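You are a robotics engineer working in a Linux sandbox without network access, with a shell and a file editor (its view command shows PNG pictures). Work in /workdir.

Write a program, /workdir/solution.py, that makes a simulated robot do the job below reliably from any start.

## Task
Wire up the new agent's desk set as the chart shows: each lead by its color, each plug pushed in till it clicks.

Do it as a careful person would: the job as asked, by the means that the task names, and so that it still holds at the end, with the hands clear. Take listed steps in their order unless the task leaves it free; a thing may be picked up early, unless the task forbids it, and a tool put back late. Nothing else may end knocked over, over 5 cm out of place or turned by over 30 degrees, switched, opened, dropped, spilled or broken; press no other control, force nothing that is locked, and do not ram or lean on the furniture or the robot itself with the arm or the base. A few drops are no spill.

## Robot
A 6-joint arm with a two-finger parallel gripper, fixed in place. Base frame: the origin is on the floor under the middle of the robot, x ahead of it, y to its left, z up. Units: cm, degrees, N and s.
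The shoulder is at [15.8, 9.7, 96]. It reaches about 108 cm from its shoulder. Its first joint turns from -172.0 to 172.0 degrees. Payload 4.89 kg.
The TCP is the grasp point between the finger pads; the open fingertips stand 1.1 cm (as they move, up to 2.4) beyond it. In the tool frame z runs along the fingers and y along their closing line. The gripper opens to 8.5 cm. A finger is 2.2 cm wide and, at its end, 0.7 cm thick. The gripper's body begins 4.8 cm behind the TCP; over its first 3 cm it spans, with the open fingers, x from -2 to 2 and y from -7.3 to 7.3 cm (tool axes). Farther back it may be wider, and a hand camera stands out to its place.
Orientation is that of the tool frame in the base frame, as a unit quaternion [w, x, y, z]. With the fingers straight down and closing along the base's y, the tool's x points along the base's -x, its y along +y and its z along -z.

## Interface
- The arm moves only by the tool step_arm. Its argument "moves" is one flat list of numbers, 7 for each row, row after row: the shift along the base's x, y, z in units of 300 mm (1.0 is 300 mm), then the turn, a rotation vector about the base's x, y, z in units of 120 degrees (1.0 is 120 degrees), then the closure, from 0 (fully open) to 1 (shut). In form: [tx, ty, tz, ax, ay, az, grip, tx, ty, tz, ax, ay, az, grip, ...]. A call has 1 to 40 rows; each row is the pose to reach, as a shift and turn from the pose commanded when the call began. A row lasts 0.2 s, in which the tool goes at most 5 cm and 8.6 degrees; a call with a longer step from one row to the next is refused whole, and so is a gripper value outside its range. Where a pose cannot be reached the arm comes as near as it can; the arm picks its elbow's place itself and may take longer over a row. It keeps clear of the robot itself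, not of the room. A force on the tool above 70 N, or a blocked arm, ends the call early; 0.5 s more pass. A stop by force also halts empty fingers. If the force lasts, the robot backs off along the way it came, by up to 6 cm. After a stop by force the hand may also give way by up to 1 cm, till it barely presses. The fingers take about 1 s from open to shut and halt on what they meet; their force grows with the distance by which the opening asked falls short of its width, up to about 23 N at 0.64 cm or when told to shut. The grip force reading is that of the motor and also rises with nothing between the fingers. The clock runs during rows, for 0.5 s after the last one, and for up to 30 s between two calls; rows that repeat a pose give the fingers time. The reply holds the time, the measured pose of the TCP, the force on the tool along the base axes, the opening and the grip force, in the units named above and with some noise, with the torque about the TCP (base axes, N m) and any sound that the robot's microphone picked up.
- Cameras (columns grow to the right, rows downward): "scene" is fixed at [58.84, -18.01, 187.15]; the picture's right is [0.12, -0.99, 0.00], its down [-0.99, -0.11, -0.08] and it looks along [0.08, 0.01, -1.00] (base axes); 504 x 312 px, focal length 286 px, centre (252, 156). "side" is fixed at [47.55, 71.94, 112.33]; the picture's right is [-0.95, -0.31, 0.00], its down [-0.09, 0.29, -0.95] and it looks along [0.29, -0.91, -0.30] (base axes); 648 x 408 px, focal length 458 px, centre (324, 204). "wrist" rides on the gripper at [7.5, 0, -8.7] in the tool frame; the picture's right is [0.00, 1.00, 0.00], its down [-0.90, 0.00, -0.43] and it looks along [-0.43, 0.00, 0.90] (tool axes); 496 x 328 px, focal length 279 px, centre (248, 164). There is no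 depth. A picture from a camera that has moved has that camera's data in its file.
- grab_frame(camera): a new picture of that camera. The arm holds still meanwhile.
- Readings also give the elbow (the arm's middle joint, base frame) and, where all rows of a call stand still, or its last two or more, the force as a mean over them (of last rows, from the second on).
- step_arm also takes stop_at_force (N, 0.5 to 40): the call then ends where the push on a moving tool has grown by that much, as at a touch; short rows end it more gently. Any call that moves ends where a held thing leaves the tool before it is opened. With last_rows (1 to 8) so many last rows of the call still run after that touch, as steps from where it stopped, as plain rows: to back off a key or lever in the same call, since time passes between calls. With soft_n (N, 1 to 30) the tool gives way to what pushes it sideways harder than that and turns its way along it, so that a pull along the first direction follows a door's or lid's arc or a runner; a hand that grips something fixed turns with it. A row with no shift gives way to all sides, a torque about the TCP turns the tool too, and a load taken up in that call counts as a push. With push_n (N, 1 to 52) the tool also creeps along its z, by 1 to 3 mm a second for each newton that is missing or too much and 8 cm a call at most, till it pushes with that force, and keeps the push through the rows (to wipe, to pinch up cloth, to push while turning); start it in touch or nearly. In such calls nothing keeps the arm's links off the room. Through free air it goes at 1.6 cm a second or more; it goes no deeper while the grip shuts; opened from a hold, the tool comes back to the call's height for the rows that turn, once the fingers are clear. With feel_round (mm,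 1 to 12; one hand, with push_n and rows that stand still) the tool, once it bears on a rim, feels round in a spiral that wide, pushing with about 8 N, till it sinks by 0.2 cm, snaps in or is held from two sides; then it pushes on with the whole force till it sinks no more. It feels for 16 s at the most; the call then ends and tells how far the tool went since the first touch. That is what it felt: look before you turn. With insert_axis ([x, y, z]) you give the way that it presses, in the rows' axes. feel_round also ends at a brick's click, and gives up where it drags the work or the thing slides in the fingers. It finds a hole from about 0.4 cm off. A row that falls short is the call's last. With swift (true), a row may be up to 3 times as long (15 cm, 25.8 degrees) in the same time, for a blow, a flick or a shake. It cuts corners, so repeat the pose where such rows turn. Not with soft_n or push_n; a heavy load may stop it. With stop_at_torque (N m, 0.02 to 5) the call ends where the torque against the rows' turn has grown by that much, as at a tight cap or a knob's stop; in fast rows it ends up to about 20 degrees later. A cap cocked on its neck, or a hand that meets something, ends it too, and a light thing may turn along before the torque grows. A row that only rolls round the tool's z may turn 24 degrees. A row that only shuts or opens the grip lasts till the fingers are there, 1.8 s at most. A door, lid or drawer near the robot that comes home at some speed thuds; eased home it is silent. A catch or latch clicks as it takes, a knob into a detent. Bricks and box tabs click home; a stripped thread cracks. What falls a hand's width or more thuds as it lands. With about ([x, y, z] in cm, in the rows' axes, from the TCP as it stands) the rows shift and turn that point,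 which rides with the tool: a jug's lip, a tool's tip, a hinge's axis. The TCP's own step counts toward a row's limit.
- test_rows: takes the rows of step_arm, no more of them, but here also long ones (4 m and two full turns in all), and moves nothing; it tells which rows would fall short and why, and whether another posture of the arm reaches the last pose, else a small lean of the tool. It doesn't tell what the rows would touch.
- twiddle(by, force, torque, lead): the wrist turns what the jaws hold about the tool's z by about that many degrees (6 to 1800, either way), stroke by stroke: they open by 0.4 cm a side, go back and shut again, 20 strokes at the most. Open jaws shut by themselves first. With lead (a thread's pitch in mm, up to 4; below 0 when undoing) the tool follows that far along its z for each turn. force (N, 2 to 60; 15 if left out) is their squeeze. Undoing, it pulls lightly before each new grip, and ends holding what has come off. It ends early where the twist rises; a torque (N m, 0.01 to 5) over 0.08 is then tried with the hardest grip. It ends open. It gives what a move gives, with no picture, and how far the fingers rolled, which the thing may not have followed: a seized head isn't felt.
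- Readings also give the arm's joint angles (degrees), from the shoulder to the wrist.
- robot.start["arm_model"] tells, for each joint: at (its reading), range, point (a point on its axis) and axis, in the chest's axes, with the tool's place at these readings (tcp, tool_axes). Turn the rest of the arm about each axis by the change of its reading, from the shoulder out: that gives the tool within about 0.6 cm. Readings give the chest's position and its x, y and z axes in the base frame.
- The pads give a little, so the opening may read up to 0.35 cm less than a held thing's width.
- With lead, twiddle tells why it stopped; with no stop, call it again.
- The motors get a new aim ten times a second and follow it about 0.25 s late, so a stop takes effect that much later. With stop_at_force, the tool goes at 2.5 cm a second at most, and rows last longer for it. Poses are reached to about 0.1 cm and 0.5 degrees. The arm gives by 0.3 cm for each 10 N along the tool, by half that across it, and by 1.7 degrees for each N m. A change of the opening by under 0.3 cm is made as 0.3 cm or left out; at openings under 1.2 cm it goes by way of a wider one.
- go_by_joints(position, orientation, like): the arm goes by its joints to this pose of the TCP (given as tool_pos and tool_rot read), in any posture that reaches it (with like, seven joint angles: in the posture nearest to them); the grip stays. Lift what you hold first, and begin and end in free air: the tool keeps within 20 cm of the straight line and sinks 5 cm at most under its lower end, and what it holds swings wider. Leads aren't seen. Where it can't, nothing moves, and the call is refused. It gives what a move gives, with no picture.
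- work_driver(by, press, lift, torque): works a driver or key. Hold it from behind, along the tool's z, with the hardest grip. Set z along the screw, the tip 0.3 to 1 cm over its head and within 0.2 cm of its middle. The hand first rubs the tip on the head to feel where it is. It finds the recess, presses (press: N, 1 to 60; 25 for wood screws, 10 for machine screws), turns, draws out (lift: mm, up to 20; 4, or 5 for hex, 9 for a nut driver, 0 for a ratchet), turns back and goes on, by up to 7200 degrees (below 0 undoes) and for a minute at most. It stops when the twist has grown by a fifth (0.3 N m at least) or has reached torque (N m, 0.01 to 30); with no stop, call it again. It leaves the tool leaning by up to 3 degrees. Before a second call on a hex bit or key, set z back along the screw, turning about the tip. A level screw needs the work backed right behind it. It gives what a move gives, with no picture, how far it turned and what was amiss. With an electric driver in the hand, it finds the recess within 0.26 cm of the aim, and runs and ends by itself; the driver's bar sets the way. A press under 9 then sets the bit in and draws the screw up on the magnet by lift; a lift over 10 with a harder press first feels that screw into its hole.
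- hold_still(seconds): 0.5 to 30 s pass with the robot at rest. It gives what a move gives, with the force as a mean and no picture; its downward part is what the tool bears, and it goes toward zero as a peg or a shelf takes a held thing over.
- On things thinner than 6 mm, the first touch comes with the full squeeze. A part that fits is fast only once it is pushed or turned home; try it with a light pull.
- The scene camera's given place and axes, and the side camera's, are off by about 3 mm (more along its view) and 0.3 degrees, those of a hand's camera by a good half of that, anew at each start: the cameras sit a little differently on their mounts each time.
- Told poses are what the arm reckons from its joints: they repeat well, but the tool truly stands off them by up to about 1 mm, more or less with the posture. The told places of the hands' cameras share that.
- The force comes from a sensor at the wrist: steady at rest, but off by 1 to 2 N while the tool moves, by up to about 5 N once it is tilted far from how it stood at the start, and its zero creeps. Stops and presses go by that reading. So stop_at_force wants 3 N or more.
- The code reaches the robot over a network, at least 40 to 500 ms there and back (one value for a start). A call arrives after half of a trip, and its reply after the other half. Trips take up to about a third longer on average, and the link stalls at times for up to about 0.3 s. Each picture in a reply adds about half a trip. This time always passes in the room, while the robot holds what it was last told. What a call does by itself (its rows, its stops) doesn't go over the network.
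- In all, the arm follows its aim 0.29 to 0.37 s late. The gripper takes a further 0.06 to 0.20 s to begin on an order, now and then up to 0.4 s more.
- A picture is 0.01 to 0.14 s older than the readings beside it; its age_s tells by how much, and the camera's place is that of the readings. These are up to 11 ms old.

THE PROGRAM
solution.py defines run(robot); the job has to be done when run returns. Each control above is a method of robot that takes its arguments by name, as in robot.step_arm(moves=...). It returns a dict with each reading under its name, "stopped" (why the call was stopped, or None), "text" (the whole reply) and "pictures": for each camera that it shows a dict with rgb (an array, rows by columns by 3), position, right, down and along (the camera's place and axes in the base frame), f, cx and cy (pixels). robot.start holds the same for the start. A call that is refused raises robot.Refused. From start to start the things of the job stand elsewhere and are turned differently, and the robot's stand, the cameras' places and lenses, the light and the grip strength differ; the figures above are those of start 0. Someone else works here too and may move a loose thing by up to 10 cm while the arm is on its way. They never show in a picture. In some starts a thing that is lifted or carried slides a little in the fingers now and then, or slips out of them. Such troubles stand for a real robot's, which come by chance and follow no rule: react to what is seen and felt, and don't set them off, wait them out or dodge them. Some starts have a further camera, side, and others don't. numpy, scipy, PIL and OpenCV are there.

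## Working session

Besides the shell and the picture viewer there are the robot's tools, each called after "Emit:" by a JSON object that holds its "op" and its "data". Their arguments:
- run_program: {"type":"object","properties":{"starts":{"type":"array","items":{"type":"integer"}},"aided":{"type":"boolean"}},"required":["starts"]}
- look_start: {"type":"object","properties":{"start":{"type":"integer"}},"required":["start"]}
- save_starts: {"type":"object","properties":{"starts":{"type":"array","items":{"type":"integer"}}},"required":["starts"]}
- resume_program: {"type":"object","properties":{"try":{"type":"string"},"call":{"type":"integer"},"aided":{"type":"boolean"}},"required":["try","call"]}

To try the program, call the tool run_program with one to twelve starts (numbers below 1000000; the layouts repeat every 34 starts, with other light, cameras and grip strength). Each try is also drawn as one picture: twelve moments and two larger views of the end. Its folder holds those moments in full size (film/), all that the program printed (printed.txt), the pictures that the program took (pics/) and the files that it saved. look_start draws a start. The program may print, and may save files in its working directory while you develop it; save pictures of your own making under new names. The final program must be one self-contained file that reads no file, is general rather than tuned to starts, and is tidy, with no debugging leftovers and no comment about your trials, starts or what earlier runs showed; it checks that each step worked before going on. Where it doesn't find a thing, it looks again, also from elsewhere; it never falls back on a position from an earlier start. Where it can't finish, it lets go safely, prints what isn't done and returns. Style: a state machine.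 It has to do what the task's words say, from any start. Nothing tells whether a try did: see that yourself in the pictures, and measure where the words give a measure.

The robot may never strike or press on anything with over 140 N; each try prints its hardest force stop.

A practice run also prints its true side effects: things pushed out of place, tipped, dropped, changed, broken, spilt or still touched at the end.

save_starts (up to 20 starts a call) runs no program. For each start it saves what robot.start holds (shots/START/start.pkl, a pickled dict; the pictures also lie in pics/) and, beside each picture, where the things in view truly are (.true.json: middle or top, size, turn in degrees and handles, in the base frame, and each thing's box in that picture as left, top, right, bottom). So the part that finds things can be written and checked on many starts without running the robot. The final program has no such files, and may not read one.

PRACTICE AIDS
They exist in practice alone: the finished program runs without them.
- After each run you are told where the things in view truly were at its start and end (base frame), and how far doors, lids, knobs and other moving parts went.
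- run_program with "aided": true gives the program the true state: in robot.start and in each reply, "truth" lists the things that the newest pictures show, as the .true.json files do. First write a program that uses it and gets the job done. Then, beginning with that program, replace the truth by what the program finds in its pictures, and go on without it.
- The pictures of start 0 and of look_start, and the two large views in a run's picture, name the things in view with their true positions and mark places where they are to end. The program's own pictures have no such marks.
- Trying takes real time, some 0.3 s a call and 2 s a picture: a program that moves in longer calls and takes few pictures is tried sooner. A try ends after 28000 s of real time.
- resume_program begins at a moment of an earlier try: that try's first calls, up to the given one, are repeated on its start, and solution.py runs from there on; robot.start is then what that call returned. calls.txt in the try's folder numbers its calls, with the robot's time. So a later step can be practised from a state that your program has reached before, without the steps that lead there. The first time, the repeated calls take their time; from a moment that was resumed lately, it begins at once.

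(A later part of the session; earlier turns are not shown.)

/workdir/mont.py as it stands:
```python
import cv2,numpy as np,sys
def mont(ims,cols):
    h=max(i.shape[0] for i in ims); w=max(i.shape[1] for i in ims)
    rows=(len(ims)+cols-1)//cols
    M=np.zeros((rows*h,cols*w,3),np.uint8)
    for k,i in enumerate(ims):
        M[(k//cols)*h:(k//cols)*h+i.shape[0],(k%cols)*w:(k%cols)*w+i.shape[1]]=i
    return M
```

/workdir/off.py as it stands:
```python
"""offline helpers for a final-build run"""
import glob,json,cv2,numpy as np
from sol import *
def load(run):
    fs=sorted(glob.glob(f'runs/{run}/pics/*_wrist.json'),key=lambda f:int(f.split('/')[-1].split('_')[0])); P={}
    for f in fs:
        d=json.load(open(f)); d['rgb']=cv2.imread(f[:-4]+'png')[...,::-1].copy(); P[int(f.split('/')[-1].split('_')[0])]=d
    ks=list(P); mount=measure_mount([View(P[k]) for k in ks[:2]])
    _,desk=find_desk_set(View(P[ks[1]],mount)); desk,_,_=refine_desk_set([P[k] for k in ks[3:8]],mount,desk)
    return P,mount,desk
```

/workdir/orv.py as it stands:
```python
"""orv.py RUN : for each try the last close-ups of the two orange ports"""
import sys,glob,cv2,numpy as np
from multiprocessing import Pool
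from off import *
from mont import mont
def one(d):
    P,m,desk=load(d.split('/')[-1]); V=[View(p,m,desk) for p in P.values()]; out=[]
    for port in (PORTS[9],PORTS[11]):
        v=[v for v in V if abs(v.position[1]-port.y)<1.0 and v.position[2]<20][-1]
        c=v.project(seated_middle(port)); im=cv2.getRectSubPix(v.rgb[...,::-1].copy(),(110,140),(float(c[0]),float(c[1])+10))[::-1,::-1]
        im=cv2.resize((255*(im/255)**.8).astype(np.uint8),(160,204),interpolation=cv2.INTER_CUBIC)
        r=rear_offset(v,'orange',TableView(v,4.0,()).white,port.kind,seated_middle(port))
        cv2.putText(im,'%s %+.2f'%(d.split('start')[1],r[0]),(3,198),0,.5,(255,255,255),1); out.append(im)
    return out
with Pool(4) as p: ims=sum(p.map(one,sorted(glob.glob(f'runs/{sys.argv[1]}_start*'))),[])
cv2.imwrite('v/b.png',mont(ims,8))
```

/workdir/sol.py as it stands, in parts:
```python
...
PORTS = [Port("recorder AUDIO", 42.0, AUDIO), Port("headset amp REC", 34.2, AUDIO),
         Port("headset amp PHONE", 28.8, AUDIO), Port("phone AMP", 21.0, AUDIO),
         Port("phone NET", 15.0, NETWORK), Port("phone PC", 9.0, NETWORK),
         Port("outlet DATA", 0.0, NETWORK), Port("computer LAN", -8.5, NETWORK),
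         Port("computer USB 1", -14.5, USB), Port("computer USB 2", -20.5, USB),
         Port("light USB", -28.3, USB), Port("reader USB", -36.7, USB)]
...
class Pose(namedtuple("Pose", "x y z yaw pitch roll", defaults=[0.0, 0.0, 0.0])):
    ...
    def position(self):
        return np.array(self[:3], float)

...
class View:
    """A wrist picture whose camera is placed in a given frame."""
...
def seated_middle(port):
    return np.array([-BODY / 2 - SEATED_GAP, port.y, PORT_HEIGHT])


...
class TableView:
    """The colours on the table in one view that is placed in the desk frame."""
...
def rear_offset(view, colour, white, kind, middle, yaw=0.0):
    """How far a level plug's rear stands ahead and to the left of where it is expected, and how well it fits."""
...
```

View /workdir/v/b.png

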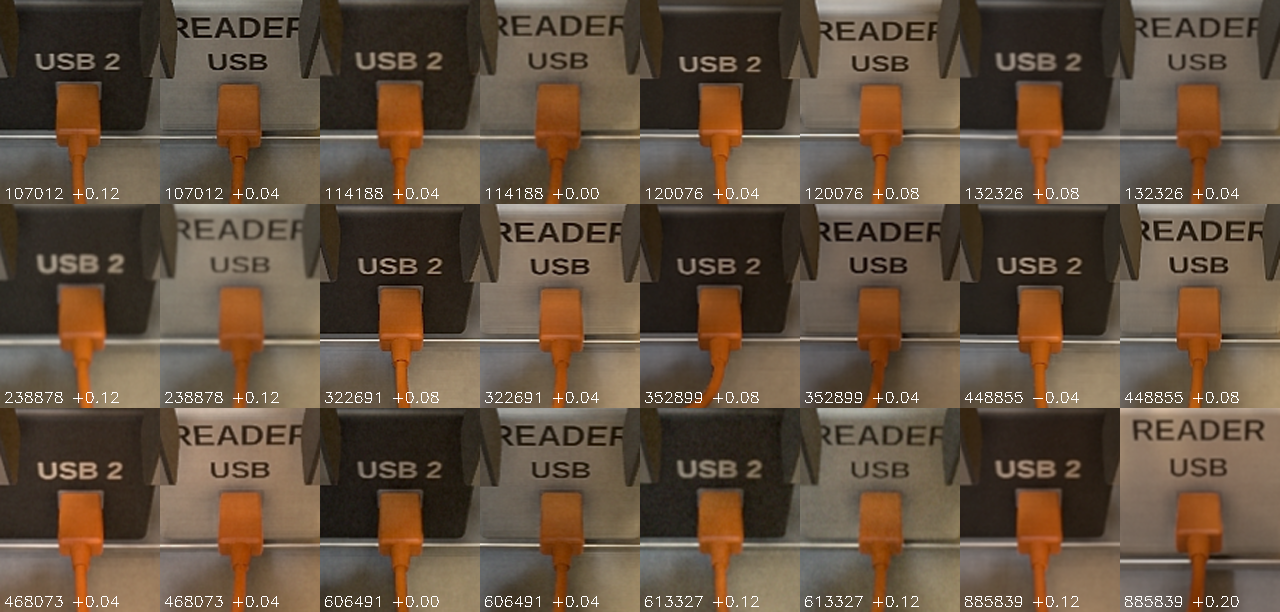

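Emit:
{"op": "run_program", "data": {"starts": [926343,751380,670804,73562,325248,430605,86864,532951,986439,901478,498140,672292]}}

```text
start 926343: the program ran to its end; ended at 800 s after 468 calls; force stops 0; side effects: none; picture: runs/057_start926343/film.png
truly, at the start (base frame, cm): red lead middle [61.4, -1.7, 74.3]; red plug middle [70.8, 4.6, 74.5], turned -70.0 degrees; red plug middle [73.2, -0.9, 74.5], turned -75.0 degrees; green lead middle [66.6, 17.1, 74.3]; green plug middle [75.1, 24.9, 74.5], turned -63.0 degrees; green plug middle [77.9, 19.6, 74.5], turned -62.0 degrees; blue lead middle [64.4, -25.7, 74.5]; blue plug middle [75.6, -22.5, 74.6], turned -90.0 degrees; blue plug middle [75.5, -28.5, 74.6], turned -89.0 degrees; yellow lead middle [67.7, -13.3, 74.3]; yellow plug middle [79.6, -11.6, 74.6], turned -92.0 degrees; yellow plug middle [77.9, -16.5, 74.6], turned -91.0 degrees; purple lead middle [57.1, -45.3, 74.3]; purple plug middle [68.5, -45.5, 74.5], turned -107.0 degrees; purple plug middle [66.7, -51.3, 74.5], turned -107.0 degrees; orange lead middle [61.5, -33.2, 74.4]
truly, at the end (base frame, cm): red lead middle [74.3, 17.6, 75.8]; red plug middle [85.3, 21.5, 77.3], turned -90.0 degrees; red plug middle [85.3, 13.7, 77.3], turned -90.0 degrees; green lead middle [74.3, 4.3, 75.8]; green plug middle [85.3, 8.3, 77.3], turned -90.0 degrees; green plug middle [85.3, 0.5, 77.3], turned -90.0 degrees; blue lead middle [74.8, -13.3, 75.7]; blue plug middle [85.3, -5.5, 77.3], turned -90.0 degrees; blue plug middle [85.3, -20.5, 77.3], turned -90.0 degrees; yellow lead middle [75.0, -20.2, 75.7]; yellow plug middle [85.3, -11.5, 77.3], turned -90.0 degrees; yellow plug middle [85.3, -29.0, 77.3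], turned -90.0 degrees; purple lead middle [74.6, -41.9, 75.8]; purple plug middle [85.1, -35.0, 77.3], turned -90.0 degrees; purple plug middle [85.1, -48.8, 77.3], turned -90.0 degrees; orange lead middle [74.8, -48.9, 75.7]
All twelve plugs have clicked home.

start 751380: the program ran to its end; ended at 1082 s after 668 calls; force stops 0; side effects: none; picture: runs/057_start751380/film.png
truly, at the start (base frame, cm): red lead middle [58.8, -5.8, 74.3]; red plug middle [68.3, 0.9, 74.5], turned -70.0 degrees; red plug middle [70.4, -4.7, 74.5], turned -70.0 degrees; green lead middle [47.1, 12.8, 74.3]; green plug middle [58.5, 10.9, 74.5], turned -115.0 degrees; green plug middle [56.0, 5.4, 74.5], turned -115.0 degrees; blue lead middle [60.3, -19.4, 74.4]; blue plug middle [70.3, -25.0, 74.7], turned -132.0 degrees; blue plug middle [66.5, -29.2, 74.7], turned -132.0 degrees; yellow lead middle [61.0, -21.3, 74.4]; yellow plug middle [69.7, -13.7, 74.7], turned -64.0 degrees; yellow plug middle [72.3, -19.1, 74.6], turned -65.0 degrees; purple lead middle [53.1, -61.6, 74.3]; purple plug middle [60.2, -52.7, 74.5], turned -54.0 degrees; purple plug middle [63.7, -57.5, 74.5], turned -54.0 degrees; orange lead middle [56.8, -48.5, 74.3]
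truly, at the end (base frame, cm): red lead middle [64.3, 12.7, 75.8]; red plug middle [75.3, 16.5, 77.3], turned -90.0 degrees; red plug middle [75.3, 8.7, 77.3], turned -90.0 degrees; green lead middle [64.6, -2.0, 75.8]; green plug middle [75.3, 3.3, 77.3], turned -90.0 degrees; green plug middle [75.3, -4.5, 77.3], turned -90.0 degrees; blue lead middle [67.2, -19.1, 76.0]; blue plug middle [75.3, -25.5, 77.3], turned -90.0 degrees; blue plug middle [75.3, -10.5, 77.3], turned -90.0 degrees; yellow lead middle [65.2, -24.0, 75.7]; yellow plug middle [75.3, -16.5, 77.3], turned -90.0 degrees; yellow plug middle [75.3, -34.0, 77.3], turned -90.0 degrees; purple lead middle [64.6, -46.9, 75.8]; purple plug middle [75.1, -40.0, 77.3], turned -90.0 degrees; purple plug middle [75.1, -53.8, 77.3], turned -90.0 degrees; orange lead middle [64.8, -54.1, 75.7]
The grip on the blue lead did not hold; trying anew.
The grip on the blue lead did not hold; trying anew.
The grip on the blue lead did not hold; trying anew.
The plug in the outlet DATA port is not surely home; pressing it again.
The plug in the outlet DATA port is not surely home; pressing it again.
All twelve plugs have clicked home.

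start 670804: the program ran to its end; ended at 703 s after 438 calls; force stops 0; side effects: none; picture: runs/057_start670804/film.png
truly, at the start (base frame, cm): red lead middle [62.3, 7.8, 74.3]; red plug middle [73.3, 11.4, 74.5], turned -87.0 degrees; red plug middle [73.6, 5.4, 74.5], turned -87.0 degrees; green lead middle [59.8, 19.8, 74.3]; green plug middle [68.4, 27.6, 74.5], turned -63.0 degrees; green plug middle [71.2, 22.3, 74.5], turned -63.0 degrees; blue lead middle [56.9, -19.9, 74.4]; blue plug middle [67.7, -15.8, 74.6], turned -84.0 degrees; blue plug middle [68.3, -21.7, 74.7], turned -85.0 degrees; yellow lead middle [67.1, -23.4, 74.3]; yellow plug middle [75.7, -15.6, 74.6], turned -63.0 degrees; yellow plug middle [78.4, -21.0, 74.6], turned -63.0 degrees; purple lead middle [53.8, -37.6, 74.3]; purple plug middle [64.8, -40.2, 74.5], turned -119.0 degrees; purple plug middle [61.9, -45.5, 74.5], turned -119.0 degrees; orange lead middle [66.1, -38.2, 74.3]
truly, at the end (base frame, cm): red lead middle [69.3, 22.7, 75.8]; red plug middle [80.3, 26.5, 77.3], turned -90.0 degrees; red plug middle [80.3, 18.7, 77.3], turned -90.0 degrees; green lead middle [69.3, 9.2, 75.8]; green plug middle [80.4, 13.3, 77.3], turned -90.0 degrees; green plug middle [80.3, 5.5, 77.3], turned -90.0 degrees; blue lead middle [69.7, -8.0, 75.7]; blue plug middle [80.3, -0.5, 77.3], turned -90.0 degrees; blue plug middle [80.3, -15.5, 77.3], turned -90.0 degrees; yellow lead middle [69.9, -15.2, 75.8]; yellow plug middle [80.3, -6.5, 77.3], turned -90.0 degrees; yellow plug middle [80.3, -24.0, 77.3], turned -90.0 degrees; purple lead middle [70.4, -39.8, 75.9]; purple plug middle [80.1, -30.0, 77.3], turned -90.0 degrees; purple plug middle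 [80.1, -43.8, 77.3], turned -90.0 degrees; orange lead middle [70.0, -42.9, 75.9]
The plug in the outlet DATA port is not surely home; pressing it again.
All twelve plugs have clicked home.

start 73562: the program ran to its end; ended at 914 s after 537 calls; force stops 0; side effects: none; picture: runs/057_start73562/film.png
truly, at the start (base frame, cm): red lead middle [52.9, -17.2, 74.3]; red plug middle [63.6, -12.7, 74.5], turned -82.0 degrees; red plug middle [64.4, -18.6, 74.5], turned -82.0 degrees; green lead middle [54.6, 13.8, 74.3]; green plug middle [65.7, 10.5, 74.5], turned -121.0 degrees; green plug middle [62.6, 5.4, 74.5], turned -121.0 degrees; blue lead middle [44.9, -40.3, 74.3]; blue plug middle [55.4, -35.6, 74.6], turned -81.0 degrees; blue plug middle [56.4, -41.6, 74.6], turned -81.0 degrees; yellow lead middle [56.0, -31.7, 74.3]; yellow plug middle [66.7, -28.1, 74.6], turned -82.0 degrees; yellow plug middle [67.5, -34.1, 74.6], turned -82.0 degrees; purple lead middle [43.7, -56.5, 74.3]; purple plug middle [54.8, -53.9, 74.5], turned -92.0 degrees; purple plug middle [54.5, -59.9, 74.5], turned -92.0 degrees; orange lead middle [55.9, -56.5, 74.4]
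truly, at the end (base frame, cm): red lead middle [59.3, 2.8, 75.7]; red plug middle [70.3, 6.5, 77.3], turned -90.0 degrees; red plug middle [70.3, -1.3, 77.3], turned -90.0 degrees; green lead middle [59.3, -10.7, 75.8]; green plug middle [70.3, -6.7, 77.3], turned -90.0 degrees; green plug middle [70.3, -14.5, 77.3], turned -90.0 degrees; blue lead middle [59.7, -27.9, 75.8]; blue plug middle [70.3, -20.5, 77.3], turned -90.0 degrees; blue plug middle [70.3, -35.5, 77.3], turned -90.0 degrees; yellow lead middle [60.0, -34.9, 75.7]; yellow plug middle [70.3, -26.5, 77.3], turned -90.0 degrees; yellow plug middle [70.3, -44.0, 77.3], turned -90.0 degrees; purple lead middle [59.6, -56.9, 75.7]; purple plug middle [70.1, -50.0, 77.3], turned -90.0 degrees; purple plug middle [70.1, -63.8, 77.3], turned -90.0 degrees; orange lead middle [60.9, -61.2, 75.7]
The plug in the headset amp REC port is not surely home; pressing it again.
All twelve plugs have clicked home.

start 325248: the program ran to its end; ended at 953 s after 544 calls; force stops 0; side effects: none; picture: runs/057_start325248/film.png
truly, at the start (base frame, cm): red lead middle [60.3, -11.9, 74.3]; red plug middle [70.6, -5.2, 74.5], turned -72.0 degrees; red plug middle [71.1, -11.6, 74.5], turned -66.0 degrees; green lead middle [56.5, 12.0, 74.3]; green plug middle [67.9, 9.9, 74.5], turned -115.0 degrees; green plug middle [65.3, 4.5, 74.5], turned -115.0 degrees; blue lead middle [55.9, -29.8, 74.3]; blue plug middle [65.7, -23.7, 74.6], turned -73.0 degrees; blue plug middle [67.4, -29.4, 74.6], turned -73.0 degrees; yellow lead middle [57.6, -19.0, 74.4]; yellow plug middle [66.0, -10.5, 74.6], turned -58.0 degrees; yellow plug middle [68.5, -16.2, 74.6], turned -59.0 degrees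; purple lead middle [58.5, -60.7, 74.3]; purple plug middle [67.1, -53.2, 74.5], turned -64.0 degrees; purple plug middle [69.7, -58.6, 74.5], turned -64.0 degrees; orange lead middle [55.5, -47.9, 74.3]
truly, at the end (base frame, cm): red lead middle [64.3, 12.6, 75.8]; red plug middle [75.3, 16.5, 77.3], turned -90.0 degrees; red plug middle [75.3, 8.7, 77.3], turned -90.0 degrees; green lead middle [64.4, -1.4, 75.8]; green plug middle [75.3, 3.3, 77.3], turned -90.0 degrees; green plug middle [75.3, -4.5, 77.3], turned -90.0 degrees; blue lead middle [64.7, -18.0, 75.8]; blue plug middle [75.3, -10.5, 77.3], turned -90.0 degrees; blue plug middle [75.3, -25.5, 77.3], turned -90.0 degrees; yellow lead middle [65.0, -25.1, 75.7]; yellow plug middle [75.3, -16.5, 77.3], turned -90.0 degrees; yellow plug middle [75.3, -34.0, 77.3], turned -90.0 degrees; purple lead middle [64.6, -46.9, 75.8]; purple plug middle [75.1, -40.0, 77.3], turned -90.0 degrees; purple plug middle [75.1, -53.8, 77.3], turned -90.0 degrees; orange lead middle [64.8, -54.1, 75.8]
All twelve plugs have clicked home.

start 430605: the program ran to its end; ended at 944 s after 589 calls; force stops 0; side effects: none; picture: runs/057_start430605/film.png
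truly, at the start (base frame, cm): red lead middle [56.7, -6.2, 74.3]; red plug middle [65.5, 1.2, 74.5], turned -65.0 degrees; red plug middle [68.1, -4.2, 74.5], turned -65.0 degrees; green lead middle [55.7, 14.0, 74.3]; green plug middle [67.2, 12.2, 74.5], turned -114.0 degrees; green plug middle [64.8, 6.7, 74.5], turned -114.0 degrees; blue lead middle [44.2, -24.7, 74.3]; blue plug middle [55.0, -20.4, 74.6], turned -82.0 degrees; blue plug middle [55.7, -27.1, 74.6], turned -87.0 degrees; yellow lead middle [57.1, -18.5, 74.3]; yellow plug middle [66.2, -11.3, 74.6], turned -67.0 degrees; yellow plug middle [68.5, -16.8, 74.6], turned -66.0 degrees; purple lead middle [52.4, -44.4, 74.3]; purple plug middle [63.6, -46.3, 74.5], turned -115.0 degrees; purple plug middle [61.1, -51.7, 74.5], turned -115.0 degrees; orange lead middle [55.4, -36.3, 74.3]
truly, at the end (base frame, cm): red lead middle [59.3, 17.6, 75.8]; red plug middle [70.3, 21.5, 77.3], turned -90.0 degrees; red plug middle [70.3, 13.7, 77.3], turned -90.0 degrees; green lead middle [59.4, 3.7, 75.8]; green plug middle [70.3, 8.3, 77.3], turned -90.0 degrees; green plug middle [70.3, 0.5, 77.3], turned -90.0 degrees; blue lead middle [59.7, -12.9, 75.8]; blue plug middle [70.3, -5.5, 77.3], turned -90.0 degrees; blue plug middle [70.3, -20.5, 77.3], turned -90.0 degrees; yellow lead middle [60.0, -20.2, 75.7]; yellow plug middle [70.3, -11.5, 77.3], turned -90.0 degrees; yellow plug middle [70.3, -29.0, 77.3], turned -90.0 degrees; purple lead middle [59.7, -41.4, 75.8]; purple plug middle [70.1, -35.0, 77.3], turned -90.0 degrees; purple plug middle [70.1, -48.8, 77.3], turned -90.0 degrees; orange lead middle [59.8, -49.1, 75.7]
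All twelve plugs have clicked home.

start 86864: the program ran to its end; ended at 671 s after 420 calls; force stops 0; side effects: none; picture: runs/057_start86864/film.png
truly, at the start (base frame, cm): red lead middle [66.6, 0.5, 74.3]; red plug middle [78.1, -1.1, 74.5], turned -113.0 degrees; red plug middle [75.8, -6.6, 74.5], turned -113.0 degrees; green lead middle [63.6, 23.8, 74.3]; green plug middle [74.4, 19.5, 74.5], turned -127.0 degrees; green plug middle [70.8, 14.7, 74.5], turned -127.0 degrees; blue lead middle [65.8, -27.5, 74.3]; blue plug middle [76.9, -30.7, 74.6], turned -121.0 degrees; blue plug middle [73.8, -35.8, 74.6], turned -121.0 degrees; yellow lead middle [60.3, -15.2, 74.3]; yellow plug middle [71.4, -18.1, 74.6], turned -120.0 degrees; yellow plug middle [68.5, -23.3, 74.6], turned -120.0 degrees; purple lead middle [57.4, -65.0, 74.3]; purple plug middle [65.9, -57.5, 74.5], turned -64.0 degrees; purple plug middle [68.5, -62.8, 74.5], turned -64.0 degrees; orange lead middle [51.4, -44.5, 74.2]
truly, at the end (base frame, cm): red lead middle [69.3, 12.5, 75.8]; red plug middle [80.4, 8.7, 77.3], turned -90.0 degrees; green lead middle [69.3, -0.8, 75.8]; green plug middle [80.4, 3.3, 77.3], turned -90.0 degrees; green plug middle [80.3, -4.5, 77.3], turned -90.0 degrees; blue lead middle [69.7, -18.0, 75.7]; blue plug middle [80.3, -10.6, 77.3], turned -90.0 degrees; blue plug middle [80.3, -25.5, 77.3], turned -90.0 degrees; yellow lead middle [69.9, -25.3, 75.8]; yellow plug middle [80.3, -16.5, 77.3], turned -90.0 degrees; yellow plug middle [80.3, -34.0, 77.3], turned -90.0 degrees; purple lead middle [69.6, -46.9, 75.8]; purple plug middle [80.1, -40.0, 77.3], turned -90.0 degrees; purple plug middle [80.1, -53.9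, 77.3], turned -90.0 degrees; orange lead middle [69.8, -54.2, 75.9]; orange plug middle [80.1, -46.1, 77.3], turned -90.0 degrees
All twelve plugs have clicked home.

start 532951: the program ran to its end; ended at 1000 s after 702 calls; force stops 0; side effects: none; picture: runs/057_start532951/film.png
truly, at the start (base frame, cm): red lead middle [61.9, -6.4, 74.4]; red plug middle [73.1, -3.5, 74.6], turned -88.0 degrees; red plug middle [73.1, -9.4, 74.5], turned -91.0 degrees; green lead middle [62.0, -0.6, 74.4]; green plug middle [71.5, 6.1, 74.5], turned -70.0 degrees; green plug middle [73.6, 0.5, 74.5], turned -71.0 degrees; blue lead middle [49.0, -32.4, 74.4]; blue plug middle [58.4, -25.5, 74.6], turned -70.0 degrees; blue plug middle [60.5, -31.3, 74.8], turned -69.0 degrees; yellow lead middle [55.4, -22.3, 74.3]; yellow plug middle [63.4, -14.2, 74.6], turned -57.0 degrees; yellow plug middle [66.6, -19.2, 74.6], turned -57.0 degrees; purple lead middle [48.2, -62.0, 74.3]; purple plug middle [55.6, -53.4, 74.5], turned -56.0 degrees; purple plug middle [59.0, -58.4, 74.5], turned -56.0 degrees; orange lead middle [55.9, -34.3, 74.3]
truly, at the end (base frame, cm): red lead middle [64.3, 12.5, 75.7]; red plug middle [75.3, 16.5, 77.3], turned -90.0 degrees; red plug middle [75.3, 8.7, 77.3], turned -90.0 degrees; green lead middle [64.5, -1.9, 75.9]; green plug middle [75.3, -4.5, 77.3], turned 90.0 degrees; green plug middle [75.3, 3.3, 77.3], turned 90.0 degrees; blue lead middle [64.7, -18.1, 75.7]; blue plug middle [75.3, -10.5, 77.3], turned -90.0 degrees; blue plug middle [75.3, -25.5, 77.3], turned -90.0 degrees; yellow lead middle [65.0, -25.1, 75.7]; yellow plug middle [75.3, -16.5, 77.3], turned -90.0 degrees; yellow plug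 middle [75.3, -34.0, 77.3], turned -90.0 degrees; purple lead middle [64.6, -46.9, 75.8]; purple plug middle [75.1, -40.0, 77.3], turned -90.0 degrees; purple plug middle [75.1, -53.8, 77.3], turned -90.0 degrees; orange lead middle [64.8, -54.1, 75.8]
The grip on the red lead did not hold; trying anew.
The grip on the red lead did not hold; trying anew.
The plug in the phone NET port is not surely home; pressing it again.
All twelve plugs have clicked home.

start 986439: the program ran to its end; ended at 950 s after 595 calls; force stops 0; side effects: none; picture: runs/057_start986439/film.png
truly, at the start (base frame, cm): red lead middle [60.4, -8.5, 74.3]; red plug middle [70.5, -2.7, 74.5], turned -75.0 degrees; red plug middle [72.0, -8.5, 74.5], turned -76.0 degrees; green lead middle [47.2, -1.8, 74.3]; green plug middle [57.8, 3.1, 74.5], turned -80.0 degrees; green plug middle [58.8, -2.9, 74.5], turned -80.0 degrees; blue lead middle [51.9, -26.2, 74.3]; blue plug middle [63.3, -24.2, 74.6], turned -95.0 degrees; blue plug middle [62.8, -30.2, 74.6], turned -95.0 degrees; yellow lead middle [60.7, -15.8, 74.5]; yellow plug middle [71.8, -13.3, 74.6], turned -94.0 degrees; yellow plug middle [71.9, -19.6, 74.6], turned -96.0 degrees; purple lead middle [47.8, -60.4, 74.3]; purple plug middle [55.6, -52.1, 74.5], turned -59.0 degrees; purple plug middle [58.7, -57.3, 74.5], turned -59.0 degrees; orange lead middle [56.2, -47.6, 74.3]
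truly, at the end (base frame, cm): red lead middle [64.3, 12.6, 75.8]; red plug middle [75.3, 16.5, 77.3], turned -90.0 degrees; red plug middle [75.3, 8.7, 77.3], turned -90.0 degrees; green lead middle [64.4, -1.3, 75.8]; green plug middle [75.4, 3.3, 77.3], turned -90.0 degrees; green plug middle [75.3, -4.5, 77.3], turned -90.0 degrees; blue lead middle [64.7, -18.0, 75.8]; blue plug middle [75.3, -10.5, 77.3], turned -90.0 degrees; blue plug middle [75.3, -25.5, 77.3], turned -90.0 degrees; yellow lead middle [65.0, -25.2, 75.7]; yellow plug middle [75.3, -16.5, 77.3], turned -90.0 degrees; yellow plug middle [75.3, -34.0, 77.3], turned -90.0 degrees; purple lead middle [64.6, -46.9, 75.8]; purple plug middle [75.1, -40.0, 77.3], turned -90.0 degrees; purple plug middle [75.1, -53.8, 77.3], turned -90.0 degrees; orange lead middle [64.8, -53.8, 75.8]
All twelve plugs have clicked home.

start 901478: the program ran to its end; ended at 1208 s after 629 calls; force stops 0; side effects: none; picture: runs/057_start901478/film.png
truly, at the start (base frame, cm): red lead middle [62.1, 2.8, 74.3]; red plug middle [73.7, 3.1, 74.5], turned -104.0 degrees; red plug middle [72.3, -2.8, 74.5], turned -104.0 degrees; green lead middle [63.2, 22.9, 74.3]; green plug middle [74.4, 20.0, 74.5], turned -119.0 degrees; green plug middle [71.5, 14.7, 74.5], turned -119.0 degrees; blue lead middle [54.9, -29.1, 74.3]; blue plug middle [65.1, -23.6, 74.7], turned -77.0 degrees; blue plug middle [66.5, -29.5, 74.6], turned -77.0 degrees; yellow lead middle [65.6, -23.9, 74.3]; yellow plug middle [72.9, -14.9, 74.6], turned -54.0 degrees; yellow plug middle [76.4, -19.8, 74.6], turned -54.0 degrees; purple lead middle [55.4, -58.6, 74.3]; purple plug middle [63.3, -50.5, 74.5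], turned -60.0 degrees; purple plug middle [66.3, -55.7, 74.5], turned -60.0 degrees; orange lead middle [60.4, -37.0, 74.3]
truly, at the end (base frame, cm): red lead middle [69.3, 13.0, 75.8]; red plug middle [80.3, 16.5, 77.3], turned -90.0 degrees; red plug middle [80.4, 8.7, 77.3], turned -90.0 degrees; green lead middle [69.3, -0.7, 75.7]; green plug middle [80.3, 3.3, 77.3], turned -90.0 degrees; green plug middle [80.3, -4.5, 77.3], turned -90.0 degrees; blue lead middle [69.7, -17.6, 75.8]; blue plug middle [80.3, -10.6, 77.3], turned -90.0 degrees; blue plug middle [80.3, -25.5, 77.3], turned -90.0 degrees; yellow lead middle [69.9, -25.2, 75.7]; yellow plug middle [80.3, -16.5, 77.3], turned -90.0 degrees; yellow plug middle [80.3, -34.0, 77.3], turned -91.0 degrees; purple lead middle [69.7, -46.9, 75.6]; purple plug middle [80.1, -40.0, 77.3], turned -90.0 degrees; purple plug middle [80.1, -53.9, 77.3], turned -90.0 degrees; orange lead middle [69.8, -54.1, 75.7]
The blue lead is caught; putting it back.
The plug in the reader USB port is not surely home; pressing it again.
The plug in the phone PC port is not surely home; pressing it again.
All twelve plugs have clicked home.

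start 498140: the program ran to its end; ended at 818 s after 524 calls; force stops 0; side effects: none; picture: runs/057_start498140/film.png
truly, at the start (base frame, cm): red lead middle [49.4, -7.7, 74.3]; red plug middle [60.3, -3.7, 74.5], turned -85.0 degrees; red plug middle [60.9, -9.7, 74.5], turned -85.0 degrees; green lead middle [46.6, 7.4, 74.3]; green plug middle [57.7, 11.0, 74.5], turned -87.0 degrees; green plug middle [58.0, 5.0, 74.5], turned -87.0 degrees; blue lead middle [51.0, -32.2, 74.3]; blue plug middle [62.6, -31.8, 74.6], turned -102.0 degrees; blue plug middle [61.2, -37.8, 74.6], turned -107.0 degrees; yellow lead middle [53.6, -24.3, 74.3]; yellow plug middle [64.8, -20.9, 74.6], turned -85.0 degrees; yellow plug middle [64.7, -26.7, 74.6], turned -88.0 degrees; purple lead middle [53.0, -62.5, 74.3]; purple plug middle [64.2, -64.7, 74.5], turned -116.0 degrees; purple plug middle [61.6, -70.0, 74.5], turned -116.0 degrees; orange lead middle [49.3, -46.3, 74.3]
truly, at the end (base frame, cm): red lead middle [59.3, 7.4, 75.7]; red plug middle [70.3, 11.5, 77.3], turned -90.0 degrees; red plug middle [70.3, 3.7, 77.3], turned -90.0 degrees; green lead middle [59.4, -5.9, 75.7]; green plug middle [70.3, -1.7, 77.3], turned -90.0 degrees; green plug middle [70.3, -9.5, 77.3], turned -90.0 degrees; blue lead middle [59.7, -22.9, 75.7]; blue plug middle [70.3, -15.5, 77.3], turned -90.0 degrees; blue plug middle [70.3, -30.5, 77.3], turned -90.0 degrees; yellow lead middle [60.0, -30.4, 75.8]; yellow plug middle [70.3, -21.5, 77.3], turned -90.0 degrees; yellow plug middle [70.3, -39.0, 77.3], turned -90.0 degrees; purple lead middle [59.6, -51.9, 75.7]; purple plug middle [70.1, -45.0, 77.3], turned -90.0 degrees; purple plug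 middle [70.1, -58.8, 77.3], turned -90.0 degrees; orange lead middle [59.8, -59.1, 75.8]
The plug in the headset amp PHONE port is not surely home; pressing it again.
All twelve plugs have clicked home.

start 672292: the program ran to its end; ended at 823 s after 534 calls; force stops 0; side effects: none; picture: runs/057_start672292/film.png
truly, at the start (base frame, cm): red lead middle [59.3, 0.5, 74.3]; red plug middle [68.8, 7.2, 74.5], turned -69.0 degrees; red plug middle [70.8, 1.6, 74.5], turned -70.0 degrees; green lead middle [57.9, 29.3, 74.3]; green plug middle [69.3, 27.3, 74.5], turned -115.0 degrees; green plug middle [66.8, 21.9, 74.5], turned -115.0 degrees; blue lead middle [51.7, -19.8, 74.3]; blue plug middle [62.1, -14.6, 74.6], turned -79.0 degrees; blue plug middle [63.2, -20.5, 74.6], turned -79.0 degrees; yellow lead middle [56.4, -5.3, 74.5]; yellow plug middle [68.5, -4.7, 74.6], turned -99.0 degrees; yellow plug middle [66.0, -10.4, 74.6], turned -98.0 degrees; purple lead middle [59.3, -55.6, 74.3]; purple plug middle [66.8, -47.1, 74.5], turned -57.0 degrees; purple plug middle [70.1, -52.1, 74.5], turned -57.0 degrees; orange lead middle [56.4, -41.5, 74.3]
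truly, at the end (base frame, cm): red lead middle [64.3, 22.6, 75.8]; red plug middle [75.3, 26.5, 77.3], turned -90.0 degrees; red plug middle [75.3, 18.7, 77.3], turned -90.0 degrees; green lead middle [64.3, 9.3, 75.8]; green plug middle [75.3, 13.3, 77.3], turned -90.0 degrees; green plug middle [75.3, 5.5, 77.3], turned -90.0 degrees; blue lead middle [64.7, -7.9, 75.8]; blue plug middle [75.3, -0.5, 77.3], turned -90.0 degrees; blue plug middle [75.3, -15.5, 77.3], turned -90.0 degrees; yellow lead middle [65.0, -15.2, 75.7]; yellow plug middle [75.3, -6.5, 77.3], turned -90.0 degrees; yellow plug middle [75.3, -24.0, 77.3], turned -90.0 degrees; purple lead middle [64.6, -36.8, 75.7]; purple plug middle [75.1, -30.0, 77.3], turned -90.0 degrees; purple plug middle [75.1, -43.8, 77.3], turned -90.0 degrees; orange lead middle [65.0, -44.4, 75.9]
All twelve plugs have clicked home.
```

```bash
cd /workdir && python orv.py 057 2>&1 | tail -1; python - <<'EOF'
from off import *
P,m,desk=load('057_start86864')
k=[k for k in P if abs(View(P[k],m,desk).position[1]-42)<1 and View(P[k],m,desk).position[2]<20][-1]
v=View(P[k],m,desk); print(k,rear_offset(v,'red',TableView(v,4.0,{}).white,PORTS[0].kind,seated_middle(PORTS[0])))
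b=cv2.imread('v/b.png'); im=P[k]['rgb'][::-1,::-1,::-1][60:264,168:328]
row=np.zeros((204,b.shape[1],3),np.uint8); row[:,:160]=im; cv2.imwrite('v/b.png',np.vstack([b,row]))
EOF
```

```text
447 (0.040000000000001146, -0.03999999999999937, 0.9602617227398288)
```

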